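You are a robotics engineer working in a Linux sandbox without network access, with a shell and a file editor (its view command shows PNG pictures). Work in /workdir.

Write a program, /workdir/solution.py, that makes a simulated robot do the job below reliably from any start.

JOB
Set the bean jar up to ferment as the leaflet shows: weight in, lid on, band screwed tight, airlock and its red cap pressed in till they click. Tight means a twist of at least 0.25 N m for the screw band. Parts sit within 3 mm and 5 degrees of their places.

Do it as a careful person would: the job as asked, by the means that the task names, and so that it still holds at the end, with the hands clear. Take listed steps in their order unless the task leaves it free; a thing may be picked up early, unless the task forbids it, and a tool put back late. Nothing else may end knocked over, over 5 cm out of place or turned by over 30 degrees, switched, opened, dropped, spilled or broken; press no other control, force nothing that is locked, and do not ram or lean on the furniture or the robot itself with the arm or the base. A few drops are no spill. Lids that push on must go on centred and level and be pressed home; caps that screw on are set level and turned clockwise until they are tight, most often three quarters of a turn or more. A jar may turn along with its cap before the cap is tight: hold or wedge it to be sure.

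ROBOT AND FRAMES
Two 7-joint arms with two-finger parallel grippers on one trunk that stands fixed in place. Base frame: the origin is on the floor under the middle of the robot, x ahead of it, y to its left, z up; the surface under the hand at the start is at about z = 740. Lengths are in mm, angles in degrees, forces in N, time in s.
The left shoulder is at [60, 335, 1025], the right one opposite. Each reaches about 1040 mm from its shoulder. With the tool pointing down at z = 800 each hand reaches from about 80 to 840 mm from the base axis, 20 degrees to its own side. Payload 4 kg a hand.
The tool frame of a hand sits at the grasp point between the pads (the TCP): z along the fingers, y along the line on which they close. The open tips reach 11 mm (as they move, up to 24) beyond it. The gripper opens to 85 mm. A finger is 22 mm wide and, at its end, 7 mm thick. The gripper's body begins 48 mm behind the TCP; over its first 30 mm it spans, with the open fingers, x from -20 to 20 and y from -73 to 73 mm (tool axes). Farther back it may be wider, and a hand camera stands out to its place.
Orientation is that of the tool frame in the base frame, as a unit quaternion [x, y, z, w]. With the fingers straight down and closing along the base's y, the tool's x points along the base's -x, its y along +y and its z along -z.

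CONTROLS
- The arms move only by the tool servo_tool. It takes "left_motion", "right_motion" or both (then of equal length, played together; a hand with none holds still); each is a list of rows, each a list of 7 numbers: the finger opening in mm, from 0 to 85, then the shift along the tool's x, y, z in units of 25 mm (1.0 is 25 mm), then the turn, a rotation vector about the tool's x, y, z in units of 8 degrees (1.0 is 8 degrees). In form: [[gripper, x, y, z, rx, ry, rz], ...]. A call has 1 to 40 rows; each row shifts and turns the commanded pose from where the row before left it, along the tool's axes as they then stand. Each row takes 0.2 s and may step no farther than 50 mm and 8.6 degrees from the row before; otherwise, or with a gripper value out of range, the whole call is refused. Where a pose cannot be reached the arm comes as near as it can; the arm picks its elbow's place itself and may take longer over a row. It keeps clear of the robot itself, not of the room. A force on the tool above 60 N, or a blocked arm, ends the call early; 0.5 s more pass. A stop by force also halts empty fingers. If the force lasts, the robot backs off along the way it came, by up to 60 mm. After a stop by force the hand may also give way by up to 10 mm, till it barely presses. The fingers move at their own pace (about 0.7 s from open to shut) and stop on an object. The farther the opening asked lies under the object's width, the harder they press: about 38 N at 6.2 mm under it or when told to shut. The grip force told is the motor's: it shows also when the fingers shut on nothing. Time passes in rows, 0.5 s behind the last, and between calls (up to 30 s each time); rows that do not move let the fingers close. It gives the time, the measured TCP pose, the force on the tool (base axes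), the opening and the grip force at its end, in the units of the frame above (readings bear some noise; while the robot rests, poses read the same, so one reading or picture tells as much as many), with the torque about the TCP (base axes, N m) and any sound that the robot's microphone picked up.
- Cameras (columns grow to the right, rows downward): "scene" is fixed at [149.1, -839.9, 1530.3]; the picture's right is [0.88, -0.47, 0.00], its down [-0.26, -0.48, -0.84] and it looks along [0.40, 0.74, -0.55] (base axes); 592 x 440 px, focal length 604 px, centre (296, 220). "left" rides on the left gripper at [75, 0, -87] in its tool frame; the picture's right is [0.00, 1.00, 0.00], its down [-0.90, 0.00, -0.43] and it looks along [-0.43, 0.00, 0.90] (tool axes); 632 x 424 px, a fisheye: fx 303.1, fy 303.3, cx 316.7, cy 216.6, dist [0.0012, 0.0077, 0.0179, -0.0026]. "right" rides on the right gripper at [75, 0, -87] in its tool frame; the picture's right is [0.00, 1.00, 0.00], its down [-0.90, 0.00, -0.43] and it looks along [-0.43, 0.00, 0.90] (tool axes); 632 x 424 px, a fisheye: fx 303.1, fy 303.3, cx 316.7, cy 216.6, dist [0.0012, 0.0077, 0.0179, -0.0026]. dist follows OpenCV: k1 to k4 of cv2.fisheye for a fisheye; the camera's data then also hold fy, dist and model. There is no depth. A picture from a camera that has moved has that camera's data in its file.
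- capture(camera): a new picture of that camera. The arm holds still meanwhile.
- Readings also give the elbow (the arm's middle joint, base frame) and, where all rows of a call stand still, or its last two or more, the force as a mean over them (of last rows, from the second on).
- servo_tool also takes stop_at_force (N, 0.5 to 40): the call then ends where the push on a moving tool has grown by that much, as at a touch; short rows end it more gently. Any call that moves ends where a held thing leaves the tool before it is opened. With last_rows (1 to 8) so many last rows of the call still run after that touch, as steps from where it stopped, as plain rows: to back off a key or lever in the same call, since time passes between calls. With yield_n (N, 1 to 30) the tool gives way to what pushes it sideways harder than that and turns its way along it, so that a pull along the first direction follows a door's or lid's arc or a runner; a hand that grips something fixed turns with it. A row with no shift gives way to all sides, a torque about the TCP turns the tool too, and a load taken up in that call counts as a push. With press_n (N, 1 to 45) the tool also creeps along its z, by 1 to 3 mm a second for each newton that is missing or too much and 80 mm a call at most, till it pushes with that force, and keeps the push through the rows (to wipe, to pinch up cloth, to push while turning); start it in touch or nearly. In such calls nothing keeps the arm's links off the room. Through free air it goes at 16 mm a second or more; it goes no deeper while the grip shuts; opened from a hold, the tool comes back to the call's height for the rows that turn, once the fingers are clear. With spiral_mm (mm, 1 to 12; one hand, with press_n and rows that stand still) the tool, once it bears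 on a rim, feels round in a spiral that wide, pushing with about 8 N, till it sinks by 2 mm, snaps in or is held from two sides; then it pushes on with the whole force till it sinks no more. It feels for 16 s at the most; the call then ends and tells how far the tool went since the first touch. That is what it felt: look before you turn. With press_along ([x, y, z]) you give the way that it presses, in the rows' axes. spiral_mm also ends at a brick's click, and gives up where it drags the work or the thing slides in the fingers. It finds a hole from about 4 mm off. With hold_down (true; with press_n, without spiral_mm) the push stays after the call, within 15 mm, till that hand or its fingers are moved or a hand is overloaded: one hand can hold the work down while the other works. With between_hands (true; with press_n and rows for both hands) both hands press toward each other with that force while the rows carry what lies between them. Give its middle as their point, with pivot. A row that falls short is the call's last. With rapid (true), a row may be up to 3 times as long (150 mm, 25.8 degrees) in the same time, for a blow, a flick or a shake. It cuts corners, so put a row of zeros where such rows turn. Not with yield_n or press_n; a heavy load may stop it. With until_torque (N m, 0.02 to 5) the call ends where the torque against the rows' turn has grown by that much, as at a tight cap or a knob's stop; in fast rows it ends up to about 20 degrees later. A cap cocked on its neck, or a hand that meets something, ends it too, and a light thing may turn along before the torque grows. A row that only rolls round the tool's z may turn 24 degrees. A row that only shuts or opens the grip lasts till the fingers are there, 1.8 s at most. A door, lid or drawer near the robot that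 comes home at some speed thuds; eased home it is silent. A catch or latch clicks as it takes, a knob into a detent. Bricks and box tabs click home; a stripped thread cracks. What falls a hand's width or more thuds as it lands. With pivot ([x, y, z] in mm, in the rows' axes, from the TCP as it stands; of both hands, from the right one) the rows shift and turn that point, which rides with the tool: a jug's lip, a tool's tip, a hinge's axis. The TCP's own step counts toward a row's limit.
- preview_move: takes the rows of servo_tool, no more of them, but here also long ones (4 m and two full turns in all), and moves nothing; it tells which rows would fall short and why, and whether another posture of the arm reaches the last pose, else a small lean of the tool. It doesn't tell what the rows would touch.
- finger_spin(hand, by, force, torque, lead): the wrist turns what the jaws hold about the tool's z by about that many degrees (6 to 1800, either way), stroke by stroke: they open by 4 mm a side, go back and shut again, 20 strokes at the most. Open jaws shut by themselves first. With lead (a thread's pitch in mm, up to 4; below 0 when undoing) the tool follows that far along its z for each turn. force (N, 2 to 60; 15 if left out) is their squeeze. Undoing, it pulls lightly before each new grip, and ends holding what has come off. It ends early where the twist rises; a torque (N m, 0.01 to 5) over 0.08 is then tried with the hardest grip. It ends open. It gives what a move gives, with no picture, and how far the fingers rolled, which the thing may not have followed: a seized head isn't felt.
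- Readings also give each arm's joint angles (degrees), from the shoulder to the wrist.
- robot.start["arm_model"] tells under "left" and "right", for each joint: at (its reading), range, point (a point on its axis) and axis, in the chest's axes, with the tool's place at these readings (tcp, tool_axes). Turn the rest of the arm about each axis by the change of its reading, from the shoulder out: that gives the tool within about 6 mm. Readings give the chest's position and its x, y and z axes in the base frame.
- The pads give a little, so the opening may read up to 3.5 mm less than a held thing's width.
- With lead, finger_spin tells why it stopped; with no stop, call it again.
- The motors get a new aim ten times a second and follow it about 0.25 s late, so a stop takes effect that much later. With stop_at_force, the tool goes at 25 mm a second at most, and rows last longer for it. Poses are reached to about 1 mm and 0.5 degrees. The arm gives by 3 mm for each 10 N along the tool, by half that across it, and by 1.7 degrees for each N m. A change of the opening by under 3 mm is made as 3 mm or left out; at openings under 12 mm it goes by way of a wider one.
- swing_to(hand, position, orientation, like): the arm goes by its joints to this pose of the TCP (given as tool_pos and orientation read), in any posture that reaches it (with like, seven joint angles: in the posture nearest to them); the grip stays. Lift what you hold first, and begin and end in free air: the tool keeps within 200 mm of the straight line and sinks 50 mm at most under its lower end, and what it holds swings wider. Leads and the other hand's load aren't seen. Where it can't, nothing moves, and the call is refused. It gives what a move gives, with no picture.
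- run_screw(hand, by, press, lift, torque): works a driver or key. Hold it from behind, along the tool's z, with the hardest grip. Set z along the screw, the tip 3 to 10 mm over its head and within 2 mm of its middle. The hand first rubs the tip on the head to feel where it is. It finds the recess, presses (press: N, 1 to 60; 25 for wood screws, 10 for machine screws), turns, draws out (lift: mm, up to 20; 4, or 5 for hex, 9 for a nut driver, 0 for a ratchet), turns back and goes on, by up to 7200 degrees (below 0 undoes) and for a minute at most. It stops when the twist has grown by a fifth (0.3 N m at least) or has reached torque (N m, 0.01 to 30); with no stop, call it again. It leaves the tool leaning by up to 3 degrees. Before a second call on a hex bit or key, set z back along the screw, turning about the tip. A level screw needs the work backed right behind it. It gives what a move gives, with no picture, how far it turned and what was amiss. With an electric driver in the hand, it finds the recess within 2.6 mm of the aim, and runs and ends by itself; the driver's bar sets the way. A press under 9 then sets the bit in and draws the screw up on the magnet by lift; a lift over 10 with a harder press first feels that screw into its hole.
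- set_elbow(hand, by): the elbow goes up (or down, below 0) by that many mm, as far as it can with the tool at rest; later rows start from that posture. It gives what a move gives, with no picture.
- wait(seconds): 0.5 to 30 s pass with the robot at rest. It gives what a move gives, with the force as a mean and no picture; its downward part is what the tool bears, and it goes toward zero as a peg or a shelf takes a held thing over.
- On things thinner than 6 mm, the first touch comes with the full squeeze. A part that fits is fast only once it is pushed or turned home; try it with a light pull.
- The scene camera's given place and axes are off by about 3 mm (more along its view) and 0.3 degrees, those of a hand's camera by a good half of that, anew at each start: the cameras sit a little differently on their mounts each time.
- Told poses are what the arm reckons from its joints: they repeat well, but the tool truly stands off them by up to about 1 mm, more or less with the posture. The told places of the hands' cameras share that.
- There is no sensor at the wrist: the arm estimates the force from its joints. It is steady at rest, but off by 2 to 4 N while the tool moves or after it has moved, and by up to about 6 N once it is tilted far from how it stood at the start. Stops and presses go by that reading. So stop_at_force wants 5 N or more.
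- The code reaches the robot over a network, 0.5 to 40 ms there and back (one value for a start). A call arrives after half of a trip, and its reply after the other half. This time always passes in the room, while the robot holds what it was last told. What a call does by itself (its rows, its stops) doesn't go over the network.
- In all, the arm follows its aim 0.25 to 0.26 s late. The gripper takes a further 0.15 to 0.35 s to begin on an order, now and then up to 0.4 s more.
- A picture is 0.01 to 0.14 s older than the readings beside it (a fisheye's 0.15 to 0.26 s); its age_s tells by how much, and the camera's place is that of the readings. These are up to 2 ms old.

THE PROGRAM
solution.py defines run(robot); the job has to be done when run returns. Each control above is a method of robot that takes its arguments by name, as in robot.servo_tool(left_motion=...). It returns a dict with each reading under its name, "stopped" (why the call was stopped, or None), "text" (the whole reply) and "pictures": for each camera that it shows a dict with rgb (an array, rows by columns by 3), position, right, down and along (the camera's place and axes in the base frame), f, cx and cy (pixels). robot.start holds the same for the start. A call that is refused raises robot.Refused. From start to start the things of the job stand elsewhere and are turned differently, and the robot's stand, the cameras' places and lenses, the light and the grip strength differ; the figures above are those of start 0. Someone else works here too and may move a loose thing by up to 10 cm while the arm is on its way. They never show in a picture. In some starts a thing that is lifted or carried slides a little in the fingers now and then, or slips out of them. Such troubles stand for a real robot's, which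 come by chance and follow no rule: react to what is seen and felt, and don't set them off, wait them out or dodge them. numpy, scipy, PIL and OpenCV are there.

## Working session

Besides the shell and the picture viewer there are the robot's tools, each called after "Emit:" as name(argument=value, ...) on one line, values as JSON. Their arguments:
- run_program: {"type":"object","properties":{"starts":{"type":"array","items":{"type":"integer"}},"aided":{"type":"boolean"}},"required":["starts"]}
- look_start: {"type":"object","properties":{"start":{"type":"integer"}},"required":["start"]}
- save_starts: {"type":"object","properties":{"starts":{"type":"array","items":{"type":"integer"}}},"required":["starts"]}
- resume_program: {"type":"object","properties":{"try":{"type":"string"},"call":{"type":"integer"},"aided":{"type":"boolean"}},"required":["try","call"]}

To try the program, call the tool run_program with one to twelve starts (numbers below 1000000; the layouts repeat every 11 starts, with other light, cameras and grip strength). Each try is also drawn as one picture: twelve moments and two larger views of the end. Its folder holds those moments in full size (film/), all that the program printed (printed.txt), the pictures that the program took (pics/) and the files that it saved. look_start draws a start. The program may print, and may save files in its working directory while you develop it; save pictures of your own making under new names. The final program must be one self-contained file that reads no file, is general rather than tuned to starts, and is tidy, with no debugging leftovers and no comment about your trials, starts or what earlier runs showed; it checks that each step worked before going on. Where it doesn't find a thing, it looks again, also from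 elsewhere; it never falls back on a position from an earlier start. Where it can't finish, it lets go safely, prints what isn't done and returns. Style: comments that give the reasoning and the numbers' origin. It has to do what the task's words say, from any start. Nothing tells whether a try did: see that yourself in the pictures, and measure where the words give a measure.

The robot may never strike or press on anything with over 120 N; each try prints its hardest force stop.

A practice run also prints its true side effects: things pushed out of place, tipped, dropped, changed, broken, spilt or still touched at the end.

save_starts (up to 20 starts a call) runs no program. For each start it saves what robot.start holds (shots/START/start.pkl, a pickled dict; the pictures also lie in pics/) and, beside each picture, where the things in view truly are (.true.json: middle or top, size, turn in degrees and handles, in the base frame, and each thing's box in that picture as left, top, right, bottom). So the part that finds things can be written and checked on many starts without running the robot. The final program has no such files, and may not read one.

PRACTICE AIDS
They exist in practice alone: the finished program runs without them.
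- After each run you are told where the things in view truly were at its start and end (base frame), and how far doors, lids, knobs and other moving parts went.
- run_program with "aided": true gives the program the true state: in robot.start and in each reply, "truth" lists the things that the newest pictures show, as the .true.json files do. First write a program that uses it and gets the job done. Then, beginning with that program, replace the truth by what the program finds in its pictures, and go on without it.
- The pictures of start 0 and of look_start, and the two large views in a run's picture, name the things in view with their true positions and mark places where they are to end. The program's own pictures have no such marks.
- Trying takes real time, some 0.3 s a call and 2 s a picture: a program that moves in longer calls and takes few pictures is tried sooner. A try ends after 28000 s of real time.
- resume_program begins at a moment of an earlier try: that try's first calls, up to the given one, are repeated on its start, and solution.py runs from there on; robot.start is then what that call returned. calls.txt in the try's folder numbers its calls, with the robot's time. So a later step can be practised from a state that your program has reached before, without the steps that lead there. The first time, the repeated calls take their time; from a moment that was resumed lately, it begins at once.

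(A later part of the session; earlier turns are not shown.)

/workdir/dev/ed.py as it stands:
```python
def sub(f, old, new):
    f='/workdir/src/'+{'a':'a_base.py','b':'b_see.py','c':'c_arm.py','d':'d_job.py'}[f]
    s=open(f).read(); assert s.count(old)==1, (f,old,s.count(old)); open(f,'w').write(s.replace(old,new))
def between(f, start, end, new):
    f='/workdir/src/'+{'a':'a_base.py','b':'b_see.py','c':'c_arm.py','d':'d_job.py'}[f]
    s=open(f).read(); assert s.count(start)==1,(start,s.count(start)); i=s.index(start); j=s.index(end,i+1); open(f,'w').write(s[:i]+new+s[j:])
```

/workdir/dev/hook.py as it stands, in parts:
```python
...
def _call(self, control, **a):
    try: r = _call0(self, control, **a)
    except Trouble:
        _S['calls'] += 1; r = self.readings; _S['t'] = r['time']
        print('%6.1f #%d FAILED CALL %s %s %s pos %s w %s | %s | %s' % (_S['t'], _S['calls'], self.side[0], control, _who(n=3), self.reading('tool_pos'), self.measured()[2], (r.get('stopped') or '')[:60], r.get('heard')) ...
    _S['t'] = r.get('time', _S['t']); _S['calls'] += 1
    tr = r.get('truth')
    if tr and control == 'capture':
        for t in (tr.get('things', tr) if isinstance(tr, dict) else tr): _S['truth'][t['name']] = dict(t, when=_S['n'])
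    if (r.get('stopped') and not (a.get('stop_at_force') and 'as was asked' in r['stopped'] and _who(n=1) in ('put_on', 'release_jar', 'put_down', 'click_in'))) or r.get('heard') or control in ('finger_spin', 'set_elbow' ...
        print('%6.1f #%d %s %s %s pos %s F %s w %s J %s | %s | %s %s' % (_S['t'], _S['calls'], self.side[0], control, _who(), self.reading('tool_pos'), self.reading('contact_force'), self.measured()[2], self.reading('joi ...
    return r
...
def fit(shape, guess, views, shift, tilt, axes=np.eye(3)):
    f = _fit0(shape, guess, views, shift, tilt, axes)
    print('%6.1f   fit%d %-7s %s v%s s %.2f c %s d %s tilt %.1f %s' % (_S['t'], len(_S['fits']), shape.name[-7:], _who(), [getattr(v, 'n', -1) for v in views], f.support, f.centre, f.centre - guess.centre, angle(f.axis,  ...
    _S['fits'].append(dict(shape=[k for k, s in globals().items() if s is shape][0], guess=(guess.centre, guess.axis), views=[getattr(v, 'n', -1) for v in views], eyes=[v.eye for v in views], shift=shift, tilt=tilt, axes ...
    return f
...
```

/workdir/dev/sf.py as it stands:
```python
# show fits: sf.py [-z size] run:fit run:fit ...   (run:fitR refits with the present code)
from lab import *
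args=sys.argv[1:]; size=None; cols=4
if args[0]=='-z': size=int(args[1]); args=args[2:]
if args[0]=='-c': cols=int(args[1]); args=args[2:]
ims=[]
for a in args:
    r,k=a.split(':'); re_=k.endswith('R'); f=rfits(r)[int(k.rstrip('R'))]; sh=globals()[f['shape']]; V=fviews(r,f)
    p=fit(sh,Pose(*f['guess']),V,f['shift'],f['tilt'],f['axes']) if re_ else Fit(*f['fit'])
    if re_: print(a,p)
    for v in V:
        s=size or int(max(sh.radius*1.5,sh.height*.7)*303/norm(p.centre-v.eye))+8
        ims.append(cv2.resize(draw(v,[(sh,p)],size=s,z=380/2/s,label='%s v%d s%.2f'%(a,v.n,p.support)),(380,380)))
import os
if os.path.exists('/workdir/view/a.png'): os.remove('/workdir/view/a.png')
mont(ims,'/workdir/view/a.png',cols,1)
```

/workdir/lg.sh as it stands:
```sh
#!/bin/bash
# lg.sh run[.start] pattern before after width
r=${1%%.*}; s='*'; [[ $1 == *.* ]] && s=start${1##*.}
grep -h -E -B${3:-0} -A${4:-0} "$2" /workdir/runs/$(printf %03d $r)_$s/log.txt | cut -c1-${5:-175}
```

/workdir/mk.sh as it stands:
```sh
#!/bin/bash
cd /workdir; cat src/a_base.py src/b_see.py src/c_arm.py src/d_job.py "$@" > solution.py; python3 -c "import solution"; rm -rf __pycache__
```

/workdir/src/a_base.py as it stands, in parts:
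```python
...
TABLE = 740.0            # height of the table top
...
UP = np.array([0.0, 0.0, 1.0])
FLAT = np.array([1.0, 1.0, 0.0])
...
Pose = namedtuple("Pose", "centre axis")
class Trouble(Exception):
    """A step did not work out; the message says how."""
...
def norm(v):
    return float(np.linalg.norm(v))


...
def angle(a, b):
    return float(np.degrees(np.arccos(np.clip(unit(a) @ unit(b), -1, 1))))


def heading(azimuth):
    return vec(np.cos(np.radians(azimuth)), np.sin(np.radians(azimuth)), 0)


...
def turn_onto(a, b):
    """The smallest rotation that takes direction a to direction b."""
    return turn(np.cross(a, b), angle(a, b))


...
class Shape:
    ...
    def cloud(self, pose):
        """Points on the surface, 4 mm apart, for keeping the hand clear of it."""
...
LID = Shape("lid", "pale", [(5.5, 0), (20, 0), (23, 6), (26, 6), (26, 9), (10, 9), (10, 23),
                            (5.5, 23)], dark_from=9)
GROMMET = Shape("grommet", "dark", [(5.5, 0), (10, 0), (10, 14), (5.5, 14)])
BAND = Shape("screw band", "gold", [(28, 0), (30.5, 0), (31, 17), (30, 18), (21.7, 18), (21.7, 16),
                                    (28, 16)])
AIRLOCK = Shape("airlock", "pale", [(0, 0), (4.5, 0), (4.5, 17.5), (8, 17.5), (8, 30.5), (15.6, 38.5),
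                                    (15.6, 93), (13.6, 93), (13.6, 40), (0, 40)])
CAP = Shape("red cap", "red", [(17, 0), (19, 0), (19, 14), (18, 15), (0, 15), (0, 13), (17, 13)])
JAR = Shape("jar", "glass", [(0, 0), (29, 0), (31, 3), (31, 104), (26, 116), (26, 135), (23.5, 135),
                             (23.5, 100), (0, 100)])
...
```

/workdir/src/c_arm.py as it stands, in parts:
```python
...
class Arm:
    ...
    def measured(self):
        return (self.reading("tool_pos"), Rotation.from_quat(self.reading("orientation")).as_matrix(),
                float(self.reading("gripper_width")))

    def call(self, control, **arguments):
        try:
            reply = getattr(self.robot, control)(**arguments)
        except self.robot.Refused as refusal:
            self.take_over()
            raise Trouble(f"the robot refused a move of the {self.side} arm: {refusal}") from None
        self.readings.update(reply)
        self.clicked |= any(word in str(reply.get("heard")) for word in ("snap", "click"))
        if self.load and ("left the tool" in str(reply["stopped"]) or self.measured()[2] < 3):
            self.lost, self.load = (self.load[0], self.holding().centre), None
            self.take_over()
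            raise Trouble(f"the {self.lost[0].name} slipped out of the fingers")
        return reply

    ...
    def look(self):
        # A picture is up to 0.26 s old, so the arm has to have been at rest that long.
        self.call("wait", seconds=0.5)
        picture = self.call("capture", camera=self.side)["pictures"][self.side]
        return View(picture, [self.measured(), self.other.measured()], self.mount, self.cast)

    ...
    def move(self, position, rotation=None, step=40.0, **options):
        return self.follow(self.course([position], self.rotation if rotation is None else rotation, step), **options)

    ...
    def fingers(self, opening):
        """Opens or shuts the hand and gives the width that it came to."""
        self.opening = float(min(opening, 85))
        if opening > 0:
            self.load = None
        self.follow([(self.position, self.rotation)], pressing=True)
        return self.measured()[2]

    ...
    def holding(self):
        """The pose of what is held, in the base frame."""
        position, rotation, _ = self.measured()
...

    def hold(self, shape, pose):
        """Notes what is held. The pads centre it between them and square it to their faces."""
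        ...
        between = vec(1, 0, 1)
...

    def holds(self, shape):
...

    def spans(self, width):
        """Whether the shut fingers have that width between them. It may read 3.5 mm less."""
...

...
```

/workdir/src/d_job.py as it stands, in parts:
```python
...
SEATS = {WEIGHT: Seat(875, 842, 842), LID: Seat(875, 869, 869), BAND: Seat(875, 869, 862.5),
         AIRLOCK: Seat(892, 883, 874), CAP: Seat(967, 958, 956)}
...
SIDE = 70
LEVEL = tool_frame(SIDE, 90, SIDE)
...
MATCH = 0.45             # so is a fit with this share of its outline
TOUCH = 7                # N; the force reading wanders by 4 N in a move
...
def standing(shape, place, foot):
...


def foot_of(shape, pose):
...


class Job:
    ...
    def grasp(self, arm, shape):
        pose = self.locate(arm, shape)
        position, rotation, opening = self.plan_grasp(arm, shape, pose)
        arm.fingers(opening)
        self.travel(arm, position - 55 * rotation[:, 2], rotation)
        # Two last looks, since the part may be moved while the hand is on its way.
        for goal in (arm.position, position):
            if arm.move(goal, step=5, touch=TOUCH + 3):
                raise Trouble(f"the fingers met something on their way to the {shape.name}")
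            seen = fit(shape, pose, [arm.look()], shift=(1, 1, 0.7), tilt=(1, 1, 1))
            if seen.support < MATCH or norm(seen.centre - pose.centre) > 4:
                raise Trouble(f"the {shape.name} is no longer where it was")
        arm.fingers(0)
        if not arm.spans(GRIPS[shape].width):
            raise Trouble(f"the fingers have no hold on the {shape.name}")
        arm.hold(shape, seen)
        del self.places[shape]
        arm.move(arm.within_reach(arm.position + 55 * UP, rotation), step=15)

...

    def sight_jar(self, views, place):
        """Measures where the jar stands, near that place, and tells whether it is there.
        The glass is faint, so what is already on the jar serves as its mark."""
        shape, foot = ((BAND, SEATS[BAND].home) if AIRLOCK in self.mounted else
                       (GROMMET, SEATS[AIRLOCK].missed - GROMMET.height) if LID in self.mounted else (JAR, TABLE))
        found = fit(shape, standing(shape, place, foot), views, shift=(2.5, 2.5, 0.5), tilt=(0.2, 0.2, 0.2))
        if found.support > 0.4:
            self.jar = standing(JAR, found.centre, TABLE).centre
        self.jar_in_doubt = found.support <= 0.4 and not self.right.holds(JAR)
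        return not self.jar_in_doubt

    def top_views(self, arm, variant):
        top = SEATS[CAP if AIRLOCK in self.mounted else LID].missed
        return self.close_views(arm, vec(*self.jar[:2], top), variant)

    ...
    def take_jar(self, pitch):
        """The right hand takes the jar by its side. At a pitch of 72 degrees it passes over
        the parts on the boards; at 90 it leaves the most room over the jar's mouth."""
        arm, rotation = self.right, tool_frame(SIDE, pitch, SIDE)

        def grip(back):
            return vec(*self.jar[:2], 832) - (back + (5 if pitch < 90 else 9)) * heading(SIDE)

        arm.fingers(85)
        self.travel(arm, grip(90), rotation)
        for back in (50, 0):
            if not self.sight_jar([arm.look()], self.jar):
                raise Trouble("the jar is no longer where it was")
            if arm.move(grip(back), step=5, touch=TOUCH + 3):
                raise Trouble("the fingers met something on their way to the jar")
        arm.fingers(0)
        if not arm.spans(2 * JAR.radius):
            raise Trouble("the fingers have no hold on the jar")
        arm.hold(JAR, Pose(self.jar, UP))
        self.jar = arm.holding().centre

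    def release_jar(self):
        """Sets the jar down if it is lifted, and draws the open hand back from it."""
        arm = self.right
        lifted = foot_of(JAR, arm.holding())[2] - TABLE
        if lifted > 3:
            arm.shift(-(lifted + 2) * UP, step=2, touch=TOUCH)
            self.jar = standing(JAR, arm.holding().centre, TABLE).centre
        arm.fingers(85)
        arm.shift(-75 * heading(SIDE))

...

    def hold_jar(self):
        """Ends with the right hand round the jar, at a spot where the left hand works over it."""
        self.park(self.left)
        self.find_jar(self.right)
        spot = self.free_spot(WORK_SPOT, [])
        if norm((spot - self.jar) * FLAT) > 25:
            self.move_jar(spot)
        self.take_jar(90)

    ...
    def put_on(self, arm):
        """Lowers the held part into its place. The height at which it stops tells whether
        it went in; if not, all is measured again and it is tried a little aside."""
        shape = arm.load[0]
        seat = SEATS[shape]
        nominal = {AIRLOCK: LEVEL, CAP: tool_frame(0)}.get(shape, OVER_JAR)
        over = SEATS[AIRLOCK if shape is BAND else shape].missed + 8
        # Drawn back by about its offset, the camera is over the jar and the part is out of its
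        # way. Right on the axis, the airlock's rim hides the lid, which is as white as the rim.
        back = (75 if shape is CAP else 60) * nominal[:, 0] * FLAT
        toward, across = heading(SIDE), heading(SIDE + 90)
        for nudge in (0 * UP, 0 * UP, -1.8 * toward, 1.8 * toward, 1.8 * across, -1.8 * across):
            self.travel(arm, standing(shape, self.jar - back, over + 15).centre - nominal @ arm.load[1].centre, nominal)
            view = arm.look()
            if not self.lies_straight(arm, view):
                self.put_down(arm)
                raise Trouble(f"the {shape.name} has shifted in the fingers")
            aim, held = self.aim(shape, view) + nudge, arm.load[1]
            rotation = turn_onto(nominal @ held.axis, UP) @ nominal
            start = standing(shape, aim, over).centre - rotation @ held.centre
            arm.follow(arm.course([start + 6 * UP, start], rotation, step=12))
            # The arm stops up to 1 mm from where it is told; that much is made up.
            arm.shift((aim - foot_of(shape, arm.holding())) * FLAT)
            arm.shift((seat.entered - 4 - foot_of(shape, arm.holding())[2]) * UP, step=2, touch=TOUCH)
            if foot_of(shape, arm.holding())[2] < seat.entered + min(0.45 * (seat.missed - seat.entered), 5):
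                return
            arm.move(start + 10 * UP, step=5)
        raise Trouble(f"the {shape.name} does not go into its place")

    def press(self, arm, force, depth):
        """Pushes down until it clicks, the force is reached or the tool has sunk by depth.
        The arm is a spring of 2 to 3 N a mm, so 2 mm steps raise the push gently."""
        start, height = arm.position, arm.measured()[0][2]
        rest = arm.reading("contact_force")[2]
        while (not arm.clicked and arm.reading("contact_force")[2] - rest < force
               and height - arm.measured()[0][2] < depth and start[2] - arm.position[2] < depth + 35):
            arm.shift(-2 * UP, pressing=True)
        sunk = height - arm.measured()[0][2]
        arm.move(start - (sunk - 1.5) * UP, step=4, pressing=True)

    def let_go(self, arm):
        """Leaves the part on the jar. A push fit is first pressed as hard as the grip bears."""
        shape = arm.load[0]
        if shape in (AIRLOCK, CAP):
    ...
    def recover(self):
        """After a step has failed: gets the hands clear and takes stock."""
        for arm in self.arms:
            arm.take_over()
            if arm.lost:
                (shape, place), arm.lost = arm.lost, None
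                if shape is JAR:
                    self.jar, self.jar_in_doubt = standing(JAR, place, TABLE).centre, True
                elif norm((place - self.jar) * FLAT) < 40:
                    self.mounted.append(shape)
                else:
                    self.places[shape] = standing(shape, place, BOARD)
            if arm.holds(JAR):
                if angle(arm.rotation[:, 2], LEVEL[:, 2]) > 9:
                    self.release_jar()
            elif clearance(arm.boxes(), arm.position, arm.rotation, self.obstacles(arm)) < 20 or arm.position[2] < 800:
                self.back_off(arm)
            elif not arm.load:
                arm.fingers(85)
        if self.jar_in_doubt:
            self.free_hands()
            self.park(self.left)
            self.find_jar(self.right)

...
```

```bash
cd /workdir; ./lg.sh 28.21 "TROUBLE aim" 4 22 170; echo ...; ./lg.sh 28.21 "TROUBLE press" 5 0 170; echo; ./lg.sh 28.20 "TROUBLE press" 4 0 170; echo; tail -9 runs/028_start18/log.txt | cut -c1-170; tail -9 runs/028_start24/log.txt | cut -c1-170; python3 dev/st.py 28 | tail -5
```

```text
 289.9   fit29 airlock grasp<pick_up v[37] s 0.93 c [716.1 -359.5 764.1] d [0.1 -0.4 0.5] tilt 88.9 err [0.1 -0.5 0.1]
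 293.6   fit30 airlock lies_straight<pick_up v[38] s 0.85 c [716.4 -359.5 818.3] d [0.1 0.0 -0.2] tilt 88.5 err [0.4 0.5 0.3]
 308.1   fit31 airlock lies_straight<put_on v[39] s 0.67 c [480.1 -43.0 962.3] d [-0.6 -1.9 0.8] tilt 0.7 err [0.1 0.0 0.3]
 308.1   fit32 grommet sight_jar<aim v[39] s 0.40 c [479.5 -40.7 885.0] d [-0.4 0.0 -0.0] tilt 0.0 err [-0.5 -0.7 5.0]
 308.1 #184 TROUBLE aim<put_on: the jar is no longer where it was
 333.9   find ew band match<find_jar s 0.95 c [479.9 -40.7 871.5] err [-1.1 0.3 0.5]
 333.9   fit33 grommet sight_jar<find_jar v[40, 41] s 0.82 c [479.5 -40.2 885.1] d [-0.5 0.5 0.1] tilt 0.0 err [-0.5 -0.2 5.1]
 339.5   find airlock locate<grasp s 1.07 c [485.2 -263.2 763.6] err [5.2 -0.2 7.6]
 339.5   fit34 airlock locate<grasp v[42, 43] s 0.86 c [479.5 -262.3 756.5] d [-5.7 0.9 -7.1] tilt 89.1 err [-0.5 0.7 0.5]
 339.5   grasp airlock pos [485.9 -261.3 769.0] cam az 9 lean 0 askew 0 open 50 (0.1 s)
 343.9   fit35 airlock grasp<pick_up v[44] s 0.84 c [479.4 -262.4 755.5] d [-0.1 -0.1 -0.1] tilt 89.5 err [-0.6 0.6 -0.5]
 347.6   fit36 airlock grasp<pick_up v[45] s 0.80 c [479.5 -262.5 756.1] d [0.0 -0.2 0.5] tilt 89.2 err [-0.5 0.5 0.1]
 351.3   fit37 airlock lies_straight<pick_up v[46] s 0.82 c [479.9 -262.1 811.0] d [-0.0 -0.0 0.2] tilt 88.5 err [-0.1 -0.1 0.0]
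 351.3 #217 TROUBLE travel<travel: the airlock slipped out of the fingers
 353.1 #218 FAILED CALL r servo_tool travel<travel<put_on pos [522.2 -350.0 949.9] w 0.0 | stopped in row 4 (right hand): the held thing left the tool; | thud
 353.6 #219 l servo_tool fingers<recover pos [439.8 280.6 1020.0] F [0.4 -0.9 -0.1] w 85.3 J [16, 12, 11, 98, -2, 70, -4] | stopped in row 1 (right hand): the held thing 
 353.6 #219 TROUBLE fingers<recover: the left arm was stopped: stopped in row 1 (right hand): the held thing left the tool; the commanded pose is now the measured one
 360.4   find airlock locate<grasp s 0.99 c [455.6 -347.5 763.6] err [3.6 0.5 7.6]
 366.3   find airlock locate<grasp s 1.05 c [453.1 -345.0 763.6] err [1.1 3.0 7.6]
 366.3   fit38 airlock locate<grasp v[49, 50] s 0.72 c [451.1 -347.9 755.9] d [-2.0 -2.9 -7.7] tilt 89.4 err [-0.9 0.1 -0.1]
 366.3   grasp airlock pos [457.6 -348.5 769.0] cam az -6 lean 0 askew 0 open 50 (0.1 s)
 372.5   fit39 airlock grasp<pick_up v[51] s 0.94 c [451.4 -347.9 755.5] d [0.3 0.0 -0.1] tilt 89.4 err [-0.6 0.1 -0.5]
 376.2   fit40 airlock grasp<pick_up v[52] s 0.82 c [451.3 -348.0 755.9] d [0.2 -0.1 0.3] tilt 89.3 err [-0.7 0.0 -0.1]
 379.9   fit41 airlock lies_straight<pick_up v[53] s 0.87 c [451.1 -348.2 810.8] d [-0.0 -0.1 0.2] tilt 88.6 err [-0.9 -0.2 0.8]
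 391.6   fit42 airlock lies_straight<put_on v[54] s 0.63 c [479.0 -39.8 961.8] d [-0.0 0.3 0.8] tilt 0.9 err [-0.0 0.2 0.8] tt 1
 391.6   fit43 grommet sight_jar<aim v[54] s 0.45 c [479.6 -40.6 885.0] d [0.1 -0.5 -0.0] tilt 0.0 err [-0.4 -0.6 5.0]
 396.1   DESCENT airlock foot [0.1 -0.1 899.9] -> [0.7 0.7 886.0]
...
       press [479.6 -40.7 994.9] [-0.9 -2.4 15.9]
       press [479.5 -40.3 994.7] [-0.6 -2.6 19.1]
       press [479.6 -40.3 994.8] [-0.5 -3.5 22.3]
       press [479.7 -40.3 994.7] [-0.6 -3.8 25.8]
 438.4 #289 r servo_tool press<click_in pos [478.9 -40.8 991.5] F [-0.2 0.5 1.5] w 19.1 J [13, 35, -39, 76, 22, 76, -52] | stopped in row 1 (right hand): the force on the
 438.4 #289 TROUBLE press<click_in: the right arm was stopped: stopped in row 1 (right hand): the force on the tool passed its limit at 60 N (the readings are from after 

       press [481.7 -39.5 994.7] [-0.1 -0.4 26.3]
       press [482.4 -39.1 994.1] [-0.3 -0.9 27.7]
       press [482.4 -38.9 993.9] [-0.2 -1.4 30.0]
 346.9 #222 r servo_tool press<click_in pos [482.2 -40.4 991.0] F [-1.9 0.2 3.0] w 19.6 J [13, 35, -38, 76, 22, 76, -52] | stopped in row 1 (right hand): the held thing l
 346.9 #222 TROUBLE press<click_in: the right arm was stopped: stopped in row 1 (right hand): the held thing left the tool; the commanded pose is now the measured one

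 437.0   fit49 red cap check_seat<stack v[55, 56] s 0.95 c [478.7 -38.2 963.8] d [1.0 0.7 0.3] tilt 0.6 err [-0.3 -0.2 -0.2] tt 1
 441.3   find ew band match<find_jar s 0.79 c [477.7 -39.0 871.5] err [-1.3 0.0 0.5]
 441.3   fit50 ew band sight_jar<find_jar v[57, 58] s 0.61 c [478.0 -38.9 871.5] d [0.3 0.1 0.0] tilt 0.0 err [-1.0 0.1 0.5]
 455.9   fit51 ew band sight_jar<take_jar v[59] s 0.86 c [478.4 -37.9 871.5] d [0.5 1.0 -0.0] tilt 0.0 err [-0.6 1.1 0.5]
 459.4   fit52 ew band sight_jar<take_jar v[60] s 0.79 c [478.5 -38.4 871.7] d [0.1 -0.5 0.2] tilt 0.1 err [-0.5 0.6 0.7]
 490.1   find ew band match<find_jar s 0.67 c [703.8 32.1 871.5] err [-1.2 1.1 0.5]
 490.1   fit53 ew band sight_jar<find_jar v[61, 62] s 0.59 c [703.6 31.4 871.5] d [-0.1 -0.6 -0.0] tilt 0.0 err [-1.4 0.4 0.5]
Done: the jar is set up to ferment.
END t 495 calls 327 pics 63
 464.2   fit52 red cap check_seat<stack v[62, 63] s 1.00 c [471.1 -52.6 963.4] d [0.5 1.0 -0.1] tilt 0.2 err [0.1 0.4 -0.6] tt 1
 468.6   find ew band match<find_jar s 0.80 c [470.7 -53.6 871.5] err [-0.3 0.4 0.5]
 468.6   fit53 ew band sight_jar<find_jar v[64, 65] s 0.64 c [470.5 -53.7 871.3] d [-0.2 -0.0 -0.2] tilt 0.0 err [-0.5 0.3 0.3]
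 482.9   fit54 ew band sight_jar<take_jar v[66] s 0.82 c [470.9 -52.9 871.6] d [0.4 0.8 0.1] tilt 0.0 err [-0.1 1.1 0.6]
 487.1   fit55 ew band sight_jar<take_jar v[67] s 0.79 c [470.8 -53.3 871.5] d [-0.1 -0.4 0.0] tilt 0.1 err [-0.2 0.7 0.5]
 517.5   find ew band match<find_jar s 0.75 c [721.8 -92.5 871.5] err [0.8 0.5 0.5]
 517.5   fit56 ew band sight_jar<find_jar v[68, 69] s 0.64 c [721.1 -91.9 871.4] d [-0.8 0.6 -0.1] tilt 0.0 err [0.1 1.1 0.4]
Done: the jar is set up to ferment.
END t 522 calls 353 pics 70
weight [1, 1, 1, 1, 1, 1, 1, 1, 1, 1, 1, 1]
lid [1, 1, 1, 1, 1, 1, 1, 1, 1, 1, 1, 1]
screw band [1, 1, 1, 1, 1, 1, 1, 1, 1, 1, 1, 1]
airlock [1, 1, 1, 1, 1, 1, 1, 1, 1, 1, 1, 1]
red cap [1, 1, 1, 2, 1, 1, 1, 1, 1, 1, 1, 1]
```

```bash
cd /workdir && tail -22 runs/028_start18/calls.txt | tr '\n' ';'; echo; tail -22 runs/028_start25/calls.txt | tr '\n' ';'; ls runs/028_start18/film | tr '\n' ' '; cd dev; python3 sf.py -z 70 28.21:32 28.21:43 28.21:31 28.20:32 
```

```text
306 455.9 s capture;307 458.4 s servo_tool;308 459.4 s wait;309 459.4 s capture;310 462.0 s servo_tool;311 463.8 s servo_tool;312 464.9 s servo_tool;313 468.9 s servo_tool;314 470.3 s servo_tool;315 472.0 s servo_tool;316 473.3 s servo_tool;317 475.8 s servo_tool;318 479.9 s swing_to;319 482.9 s swing_to;320 486.2 s servo_tool;321 487.2 s wait;322 487.2 s capture;323 489.1 s servo_tool;324 490.1 s wait;325 490.1 s capture;326 491.1 s servo_tool;327 494.6 s servo_tool;
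280 417.9 s capture;281 420.4 s servo_tool;282 421.4 s wait;283 421.4 s capture;284 424.1 s servo_tool;285 426.1 s servo_tool;286 427.3 s servo_tool;287 431.2 s servo_tool;288 433.3 s servo_tool;289 435.3 s servo_tool;290 436.6 s servo_tool;291 438.7 s servo_tool;292 442.8 s swing_to;293 445.8 s swing_to;294 447.9 s servo_tool;295 448.9 s wait;296 449.0 s capture;297 450.1 s servo_tool;298 451.1 s wait;299 451.1 s capture;300 452.9 s servo_tool;301 455.1 s servo_tool;00_0s.png 01_26s.png 02_47s.png 03_74s.png 04_102s.png 05_129s.png 06_153s.png 07_194s.png 08_284s.png 09_354s.png 10_417s.png 11_495s.png 
```

View /workdir/view/a.png

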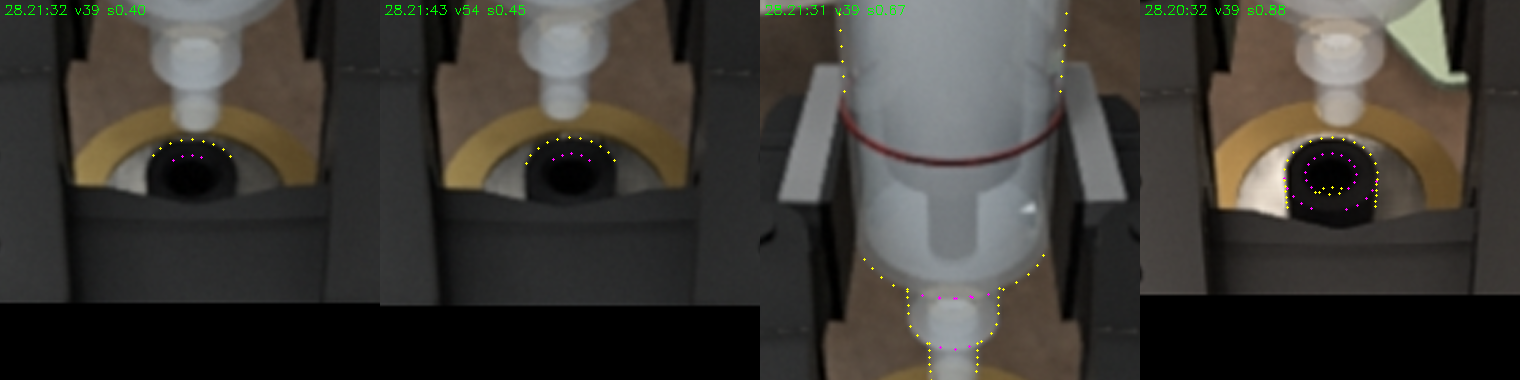

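```bash
cd /workdir/dev && python3 - <<'E'
from ed import *
sub('c','''        if self.load and ("left the tool" in str(reply["stopped"]) or self.measured()[2] < 3):
''','''        stopped = str(reply["stopped"])
        slipped = "left the tool" in stopped and f"{self.other.side} hand" not in stopped
        if self.load and (slipped or self.measured()[2] < 3):
''')
between('d','    def sight_jar(','    def top_views(','''    def jar_marks(self):
        """What tells the jar's place, best first, as (shape, its middle's height over the jar's).
        The glass is faint, so what is already on the jar serves as its mark."""
        marks = [(JAR, TABLE)] if LID not in self.mounted else []
        if LID in self.mounted and AIRLOCK not in self.mounted:
            marks += [(GROMMET, SEATS[AIRLOCK].missed - GROMMET.height)]
        if BAND in self.mounted:
            marks += [(BAND, SEATS[BAND].home)]
        return [(shape, foot - TABLE + (shape.height - JAR.height) / 2) for shape, foot in marks]

    def sight_jar(self, views, place):
        """Measures where the jar stands, near that place, and tells whether it is there."""
        for shape, rise in self.jar_marks():
            guess = Pose(standing(JAR, place, TABLE).centre + rise * UP, UP)
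            found = fit(shape, guess, views, shift=(2.5, 2.5, 0.5), tilt=(0.2, 0.2, 0.2))
            if found.support > 0.35:
                self.jar, self.jar_in_doubt = standing(JAR, found.centre, TABLE).centre, False
                return True
        # A jar that is held cannot have gone anywhere.
        self.jar_in_doubt = not self.right.holds(JAR)
        return not self.jar_in_doubt

''')
between('d','        for back in (50, 0):','        arm.fingers(0)\n        if not arm.spans(2','''        # A finger tips the jar with less force than the arm can feel, so between two looks
        # it goes 20 mm at most once it is near; the jar rocks back from that.
        for back in (55, 37, 18, 0):
            if not self.sight_jar([arm.look()], self.jar):
                raise Trouble("the jar is no longer where it was")
            if arm.move(grip(back), step=5, touch=TOUCH + 3):
                raise Trouble("the fingers met something on their way to the jar")
''')
between('d','    def release_jar(','    def hold_jar(','''    def set_jar_down(self):
        """Lowers the jar onto the table, first righting it if it has swivelled in the fingers."""
        arm = self.right
        (shape, rise), held = self.jar_marks()[0], arm.holding()
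        found = fit(shape, Pose(held.centre + rise * held.axis, held.axis), [arm.look()],
                    shift=(4, 0.3, 4), tilt=(6, 0.5, 6), axes=arm.rotation)
        if found.support > MATCH and angle(found.axis, UP) > 3:
            arm.hold(JAR, Pose(found.centre - rise * found.axis, found.axis))
            arm.move(arm.position, turn_onto(found.axis, UP) @ arm.rotation)
        arm.shift((TABLE - 3 - foot_of(JAR, arm.holding())[2]) * UP, step=2, touch=TOUCH)
        self.jar = standing(JAR, arm.holding().centre, TABLE).centre

    def release_jar(self):
        arm = self.right
        if foot_of(JAR, arm.holding())[2] > TABLE + 3:
            self.set_jar_down()
        arm.fingers(85)
        arm.shift(-75 * heading(SIDE))

    def move_jar(self, place):
        """Carries the jar to the place, 14 mm over whatever lies on its way."""
        arm = self.right
        self.take_jar(72)
        if self.jar_home is None:
            self.jar_home = self.jar
        points = np.vstack([self.boards, *(shape.cloud(pose) for shape, pose in self.places.items())])
        way = np.linspace(self.jar, place, 30)[:, None, :2]
        passed = np.linalg.norm(way - points[:, :2], axis=2).min(0) < JAR.radius + 8
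        arm.shift((points[passed, 2].max(initial=TABLE) + 14 - TABLE) * UP, step=5)
        arm.shift((place - self.jar) * FLAT, step=15)
        self.release_jar()

''')
sub('d','''        back = (75 if shape is CAP else 60) * nominal[:, 0] * FLAT
''','''        # A level hand needs only 5 mm to see the grommet past its own palm.
        back = 5 * nominal[:, 2] if shape is AIRLOCK else (75 if shape is CAP else 60) * nominal[:, 0]
''')
sub('d','''            arm.shift(-2 * UP, pressing=True)
''','''            try:
                arm.shift(-2 * UP, pressing=True)
            except Trouble:
                # The jolt of the click itself may stop the arm.
                if not arm.clicked:
                    raise
''')
sub('d','''            if arm.holds(JAR):
                if angle(arm.rotation[:, 2], LEVEL[:, 2]) > 9:
                    self.release_jar()
''','''            if arm.holds(JAR):
                if foot_of(JAR, arm.holding())[2] > TABLE + 3 or angle(arm.rotation[:, 2], LEVEL[:, 2]) > 3:
                    self.release_jar()
''')
E
cd .. && sed -i "s/'release_jar', 'put_down'/'set_jar_down', 'put_down'/" dev/hook.py && ./mk.sh dev/hook.py
```

```text
(no output)
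```

Emit:
run_program(starts=[18,24,21,28,29,30], aided=true)

```text
start 18: the program ran to its end; ended at 551 s after 385 calls; force stops 0; side effects: none; picture: runs/029_start18/film.png
truly, at the start (base frame, mm): bean jar middle [711.0, 39.0, 807.0], turned -110.0 degrees; pickle weight middle [845.0, 106.0, 758.0], turned -99.0 degrees; vented lid middle [707.0, 261.0, 759.0], turned 72.0 degrees; screw band middle [655.0, 170.0, 757.0], turned -171.0 degrees; airlock middle [706.0, -254.0, 764.0], turned 56.0 degrees; airlock cap middle [625.0, -151.0, 753.0], turned -80.0 degrees
truly, at the end (base frame, mm): bean jar middle [710.0, 39.0, 807.0], turned -109.0 degrees; pickle weight middle [710.0, 38.0, 855.0], turned -160.0 degrees; vented lid middle [709.0, 39.0, 880.0], turned 76.0 degrees; screw band middle [710.0, 39.0, 871.0], turned 4.0 degrees; airlock middle [709.0, 39.0, 921.0], turned 151.0 degrees; airlock cap middle [710.0, 40.0, 964.0], turned -80.0 degrees; pale green board middle [727.0, 203.0, 744.0], turned -86.0 degrees; pale green peg board middle [746.0, -190.0, 754.0], turned -90.0 degrees
 338.1 #219 TROUBLE travel<travel: the airlock slipped out of the fingers
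 438.3 #294 TROUBLE press<click_in: the right arm was stopped: stopped in row 5 (right hand): the held thing left the tool; the commanded pose is now 
Done: the jar is set up to ferment.
END t 551 calls 385 pics 80

start 24: the program ran to its end; ended at 540 s after 377 calls; force stops 0; side effects: none; picture: runs/029_start24/film.png
truly, at the start (base frame, mm): bean jar middle [729.0, -91.0, 807.0], turned -74.0 degrees; pickle weight middle [770.0, 90.0, 761.0], turned -16.0 degrees; vented lid middle [627.0, 19.0, 756.0], turned -161.0 degrees; screw band middle [669.0, 142.0, 757.0], turned 18.0 degrees; airlock middle [743.0, -195.0, 764.0], turned -109.0 degrees; airlock cap middle [708.0, -350.0, 755.0], turned 172.0 degrees
truly, at the end (base frame, mm): bean jar middle [729.0, -91.0, 807.0], turned -74.0 degrees; pickle weight middle [729.0, -90.0, 855.0], turned -10.0 degrees; vented lid middle [729.0, -90.0, 880.0], turned 112.0 degrees; screw band middle [729.0, -91.0, 871.0], turned -165.0 degrees; airlock middle [729.0, -90.0, 921.0], turned -101.0 degrees; airlock cap middle [730.0, -90.0, 964.0], turned 168.0 degrees; pale green peg board middle [730.0, -272.0, 754.0], turned -94.0 degrees; pale green board middle [746.0, 110.0, 744.0], turned -90.0 degrees
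 329.8 #214 TROUBLE grasp<pick_up: the airlock is no longer where it was
Done: the jar is set up to ferment.
END t 540 calls 377 pics 79

start 21: the program ran to its end; ended at 515 s after 348 calls; force stops 0; side effects: none; picture: runs/029_start21/film.png
truly, at the start (base frame, mm): bean jar middle [723.0, -169.0, 807.0], turned -66.0 degrees; pickle weight middle [623.0, 40.0, 758.0], turned 5.0 degrees; vented lid middle [740.0, 145.0, 759.0], turned -100.0 degrees; screw band middle [765.0, -12.0, 757.0], turned -171.0 degrees; airlock middle [716.0, -359.0, 764.0], turned 43.0 degrees; airlock cap middle [695.0, -267.0, 755.0], turned -155.0 degrees
truly, at the end (base frame, mm): bean jar middle [724.0, -169.0, 807.0], turned -65.0 degrees; pickle weight middle [724.0, -170.0, 855.0], turned -31.0 degrees; vented lid middle [724.0, -169.0, 880.0], turned -95.0 degrees; screw band middle [724.0, -169.0, 871.0], turned 17.0 degrees; airlock middle [724.0, -169.0, 920.0], turned -144.0 degrees; airlock cap middle [724.0, -169.0, 964.0], turned -166.0 degrees; pale green peg board middle [743.0, -339.0, 754.0], turned -89.0 degrees
 306.0 #188 TROUBLE grasp<pick_up: the airlock is no longer where it was
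Done: the jar is set up to ferment.
END t 515 calls 348 pics 72

start 28: the program ran to its end; ended at 490 s after 342 calls; force stops 0; side effects: none; picture: runs/029_start28/film.png
truly, at the start (base frame, mm): bean jar middle [660.0, -59.0, 807.0], turned -81.0 degrees; pickle weight middle [616.0, 89.0, 761.0], turned -116.0 degrees; vented lid middle [758.0, 255.0, 759.0], turned 121.0 degrees; screw band middle [604.0, 188.0, 757.0], turned -15.0 degrees; airlock middle [646.0, -342.0, 764.0], turned 5.0 degrees; airlock cap middle [607.0, -228.0, 755.0], turned 135.0 degrees; pale green board middle [689.0, 171.0, 744.0], turned -93.0 degrees
truly, at the end (base frame, mm): bean jar middle [661.0, -60.0, 807.0], turned -82.0 degrees; pickle weight middle [661.0, -60.0, 855.0], turned -118.0 degrees; vented lid middle [661.0, -60.0, 880.0], turned 164.0 degrees; screw band middle [661.0, -60.0, 871.0], turned 160.0 degrees; airlock middle [661.0, -60.0, 920.0], turned -98.0 degrees; airlock cap middle [661.0, -60.0, 964.0], turned 146.0 degrees; pale green peg board middle [696.0, -240.0, 754.0], turned -90.0 degrees; pale green board middle [689.0, 171.0, 744.0], turned -93.0 degrees
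 363.5 #238 TROUBLE grasp<pick_up: the red cap slipped out of the fingers
Done: the jar is set up to ferment.
END t 490 calls 342 pics 70

start 29: the program ran to its end; ended at 511 s after 348 calls; force stops 0; side effects: none; picture: runs/029_start29/film.png
truly, at the start (base frame, mm): bean jar middle [711.0, 39.0, 807.0], turned -110.0 degrees; pickle weight middle [845.0, 106.0, 758.0], turned -99.0 degrees; vented lid middle [707.0, 261.0, 759.0], turned 72.0 degrees; screw band middle [655.0, 170.0, 757.0], turned -171.0 degrees; airlock middle [706.0, -254.0, 764.0], turned 56.0 degrees; airlock cap middle [625.0, -151.0, 753.0], turned -80.0 degrees
truly, at the end (base frame, mm): bean jar middle [710.0, 40.0, 807.0], turned -108.0 degrees; pickle weight middle [711.0, 40.0, 855.0], turned -149.0 degrees; vented lid middle [710.0, 40.0, 880.0], turned 78.0 degrees; screw band middle [710.0, 40.0, 871.0], turned 4.0 degrees; airlock middle [711.0, 40.0, 920.0], turned -110.0 degrees; airlock cap middle [711.0, 40.0, 964.0], turned -80.0 degrees; pale green board middle [727.0, 203.0, 744.0], turned -86.0 degrees; pale green peg board middle [746.0, -190.0, 754.0], turned -90.0 degrees
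Done: the jar is set up to ferment.
END t 511 calls 348 pics 71

start 30: the program ran to its end; ended at 503 s after 346 calls; force stops 0; side effects: none; picture: runs/029_start30/film.png
truly, at the start (base frame, mm): bean jar middle [677.0, -79.0, 807.0], turned -83.0 degrees; pickle weight middle [707.0, 84.0, 761.0], turned 102.0 degrees; vented lid middle [784.0, 209.0, 759.0], turned 65.0 degrees; screw band middle [583.0, 75.0, 755.0], turned -46.0 degrees; airlock middle [651.0, -363.0, 764.0], turned -16.0 degrees; airlock cap middle [713.0, -303.0, 755.0], turned -138.0 degrees; pale green board middle [698.0, 146.0, 744.0], turned -91.0 degrees; pale green peg board middle [689.0, -265.0, 754.0], turned -96.0 degrees
truly, at the end (base frame, mm): bean jar middle [677.0, -77.0, 807.0], turned -83.0 degrees; pickle weight middle [677.0, -77.0, 855.0], turned 103.0 degrees; vented lid middle [678.0, -77.0, 880.0], turned 55.0 degrees; screw band middle [677.0, -77.0, 871.0], turned 110.0 degrees; airlock middle [678.0, -77.0, 920.0], turned -99.0 degrees; airlock cap middle [678.0, -77.0, 964.0], turned -138.0 degrees; pale green peg board middle [689.0, -265.0, 754.0], turned -96.0 degrees; pale green board middle [698.0, 146.0, 744.0], turned -91.0 degrees
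  96.0 #67 TROUBLE grasp<pick_up: the weight is no longer where it was
Done: the jar is set up to ferment.
END t 503 calls 346 pics 72
```

```bash
cd /workdir && python3 dev/st.py 29 | grep -E "sight_jar|set_jar|check|^[a-z ]+\[" | cut -c1-170; ./lg.sh 29 "set_jar_down" | cut -c10-150;  ./lg.sh 29.30 "take_jar" | cut -c10-150; ./lg.sh 29 "no longer" 2 0 150
```

```text
airlock  check_seat<click_in    n  3 s low 0.68 0.69 0.72 med 0.69 err [0.  0.7 0.5] sd [0.3 0.6 0.5] |d|max [0.3 0.5 0.3] tilt 1.3
airlock  check_seat<stack       n  7 s low 0.68 0.69 0.70 med 0.70 err [-0.4  0.4  0.1] sd [0.2 0.5 0.5] |d|max [0.7 1.4 0.5] tilt 1.9
ew band  check_seat<stack       n  6 s low 0.69 0.74 0.81 med 0.81 err [-0.2  0.1 -0.5] sd [0.4 0.4 0.4] |d|max [0.8 0.4 3.7] tilt 2.1
ew band  check_seat<tighten     n  6 s low 0.68 0.72 0.84 med 0.85 err [-0.2  0.2  0.3] sd [0.4 0.5 0.3] |d|max [1.  0.6 0.8] tilt 0.9
ew band  set_jar_down<release_jar n  6 s low 0.68 0.70 0.70 med 0.71 err [-0.2  0.2  0.2] sd [0.4 0.4 0.4] 
ew band  sight_jar<aim          n  6 s low 0.58 0.60 0.66 med 0.70 err [0.3 0.2 0.4] sd [0.3 0.7 0. ] 
ew band  sight_jar<find_jar     n 30 s low 0.56 0.58 0.59 med 0.64 err [-0.4  0.5  0.5] sd [0.5 0.7 0.1] 
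ew band  sight_jar<take_jar     n 24 s low 0.72 0.72 0.73 med 0.77 err [-0.2  0.6  0.6] sd [0.6 0.5 0.2] 
grommet  sight_jar<aim          n 12 s low 0.74 0.75 0.75 med 0.85 err [-0.   0.1  4.4] sd [0.5 0.6 0.5] 
jar      set_jar_down<release_jar n  6 s low 0.62 0.70 0.78 med 0.78 err [-0.5 -0.4  2.7] sd [0.4 0.3 3.4] 
jar      sight_jar<aim          n 12 s low 0.60 0.62 0.63 med 0.73 err [-0.3  0.1 -0.3] sd [0.6 0.6 0.4] 
jar      sight_jar<find_jar     n  6 s low 0.71 0.74 0.77 med 0.79 err [-0.3  0.3  0.6] sd [0.4 0.4 0.1] 
jar      sight_jar<take_jar     n 48 s low 0.63 0.63 0.69 med 0.76 err [-0.6 -0.   0.6] sd [0.5 0.4 0.2] 
lid      check_seat<stack       n  6 s low 0.88 0.91 0.92 med 0.93 err [-0.1 -0.3  0.4] sd [0.5 0.4 0.5] |d|max [0.6 1.3 1.3] tilt 1.0
red cap  check_seat<click_in    n  2 s low 0.98 1.00 med 0.99 err [ 0.   0.1 -0.3] sd [0.1 0.4 0.1] |d|max [1.  0.4 0.2] tilt 0.7
red cap  check_seat<stack       n  6 s low 0.95 0.97 0.98 med 0.98 err [-0.2  0.2 -0.1] sd [0.4 0.4 0.2] |d|max [1.1 1.1 0.7] tilt 0.6
weight   check_seat<stack       n  6 s low 0.54 0.54 0.59 med 0.61 err [ 0.1 -0.   0. ] sd [0.7 0.5 0.4] |d|max [1.2 0.6 0.7] tilt 1.7
weight [1, 1, 1, 1, 1, 1]
lid [1, 1, 1, 1, 1, 1]
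screw band [1, 1, 1, 1, 1, 1]
airlock [1, 1, 1, 1, 1, 1]
red cap [1, 1, 1, 1, 1, 1]
fit5 jar     set_jar_down<release_jar v[8] s 0.78 c [480.4 -39.8 820.4] d [0.1 0.6 1.1] tilt 0.5 err [-0.6 -0.8 1.4]

fit64 ew band set_jar_down<release_jar v[77] s 0.70 c [709.5 39.2 885.9] d [0.3 -0.3 0.6] tilt 1.0 err [-0.5 0.2 -0.1]

fit5 jar     set_jar_down<release_jar v[8] s 0.78 c [479.6 -41.4 821.4] d [-0.3 -0.4 1.2] tilt 0.6 err [-0.4 -0.4 1.4]

fit59 ew band set_jar_down<release_jar v[69] s 0.75 c [723.0 -168.1 886.4] d [-0.6 0.4 0.6] tilt 1.0 err [-0.0 -0.1 0.4]

fit5 jar     set_jar_down<release_jar v[8] s 0.80 c [470.0 -49.9 821.2] d [0.3 -0.2 0.8] tilt 0.6 err [0.0 0.1 1.2]

fit62 ew band set_jar_down<release_jar v[76] s 0.74 c [729.3 -90.7 885.5] d [0.1 -0.0 0.3] tilt 0.2 err [0.3 0.3 0.5]

fit5 jar     set_jar_down<release_jar v[8] s 0.62 c [480.8 -42.2 818.3] d [-0.6 -1.9 -4.7] tilt 0.5 err [-1.2 -0.2 10.3]

fit59 ew band set_jar_down<release_jar v[67] s 0.68 c [660.8 -59.3 885.6] d [-0.2 -0.9 0.5] tilt 1.1 err [-0.2 0.7 -0.4]

fit5 jar     set_jar_down<release_jar v[8] s 0.82 c [478.4 -41.3 822.4] d [-0.8 -1.0 1.8] tilt 0.9 err [-0.6 -0.3 1.4]

fit60 ew band set_jar_down<release_jar v[68] s 0.72 c [709.1 40.5 884.9] d [-0.8 0.4 1.1] tilt 0.3 err [-0.9 -0.5 0.9]

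fit5 jar     set_jar_down<release_jar v[8] s 0.70 c [470.7 -49.7 821.5] d [0.0 -0.3 1.1] tilt 0.6 err [-0.3 -0.7 0.5]

fit59 ew band set_jar_down<release_jar v[69] s 0.70 c [676.8 -77.4 884.9] d [0.1 -0.0 0.4] tilt 1.2 err [-0.2 0.6 -0.1]
fit1 jar     sight_jar<take_jar v[4] s 0.77 c [677.0 -79.1 807.6] d [-0.2 0.1 0.1] tilt 0.1 err [0.0 -0.1 0.6]
fit2 jar     sight_jar<take_jar v[5] s 0.78 c [677.0 -79.4 807.4] d [-0.1 -0.3 -0.1] tilt 0.1 err [-0.0 -0.4 0.4]
fit3 jar     sight_jar<take_jar v[6] s 0.72 c [677.3 -79.3 807.5] d [0.4 0.1 0.0] tilt 0.2 err [0.3 -0.3 0.5]
fit4 jar     sight_jar<take_jar v[7] s 0.69 c [677.3 -79.4 807.7] d [0.0 -0.1 0.2] tilt 0.1 err [0.3 -0.4 0.7]

fit6 jar     sight_jar<take_jar v[9] s 0.79 c [471.2 -49.2 807.4] d [-0.3 -0.0 -0.1] tilt 0.1 err [0.2 -0.2 0.4]
fit7 jar     sight_jar<take_jar v[10] s 0.78 c [471.1 -49.2 807.4] d [-0.1 -0.0 -0.1] tilt 0.1 err [0.1 -0.2 0.4]
fit8 jar     sight_jar<take_jar v[11] s 0.83 c [471.3 -49.1 807.5] d [0.1 0.1 0.0] tilt 0.1 err [0.3 -0.1 0.5]
fit9 jar     sight_jar<take_jar v[12] s 0.80 c [471.2 -49.3 807.6] d [-0.1 -0.2 0.1] tilt 0.1 err [0.2 -0.3 0.6]

fit55 ew band sight_jar<take_jar v[65] s 0.84 c [468.7 -52.8 871.4] d [0.7 0.0 -0.1] tilt 0.1 err [0.7 0.2 0.4]
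fit56 ew band sight_jar<take_jar v[66] s 0.80 c [468.3 -52.9 871.5] d [-0.3 -0.1 0.0] tilt 0.1 err [0.3 0.1 0.5]
fit57 ew band sight_jar<take_jar v[67] s 0.74 c [468.4 -53.1 871.4] d [0.1 -0.1 -0.1] tilt 0.1 err [0.4 -0.1 0.4]
fit58 ew band sight_jar<take_jar v[68] s 0.77 c [468.4 -53.0 871.7] d [-0.1 0.1 0.2] tilt 0.1 err [0.4 0.0 0.7]
 302.1   fit33 airlock grasp<pick_up v[41] s 0.77 c [716.0 -359.5 763.5] d [0.3 -0.4 -0.1] tilt 89.6 err [0.0 -0.5 -0.5]
 306.0   fit34 airlock grasp<pick_up v[42] s 0.00 c [715.7 -359.0 763.6] d [-0.1 0.1 -0.0] tilt 90.0 err [-61.3 48.0 -0.4]
 306.0 #188 TROUBLE grasp<pick_up: the airlock is no longer where it was
--
 322.9   grasp airlock pos [749.5 -196.5 777.0] cam az -13 lean 0 askew 0 open 50 (0.1 s)
 329.8   fit37 airlock grasp<pick_up v[49] s 0.00 c [743.2 -194.8 763.6] d [0.0 0.2 0.0] tilt 90.0 err [50.2 12.2 -0.4]
 329.8 #214 TROUBLE grasp<pick_up: the airlock is no longer where it was
--
  92.0   fit11 weight  grasp<pick_up v[15] s 0.84 c [706.4 84.2 761.1] d [-0.1 -0.1 0.1] tilt 0.4 err [-0.6 0.2 0.1]
  96.0   fit12 weight  grasp<pick_up v[16] s 0.00 c [706.6 84.2 761.0] d [0.1 -0.1 -0.0] tilt 0.0 err [-58.4 -40.8 -0.0]
  96.0 #67 TROUBLE grasp<pick_up: the weight is no longer where it was
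```

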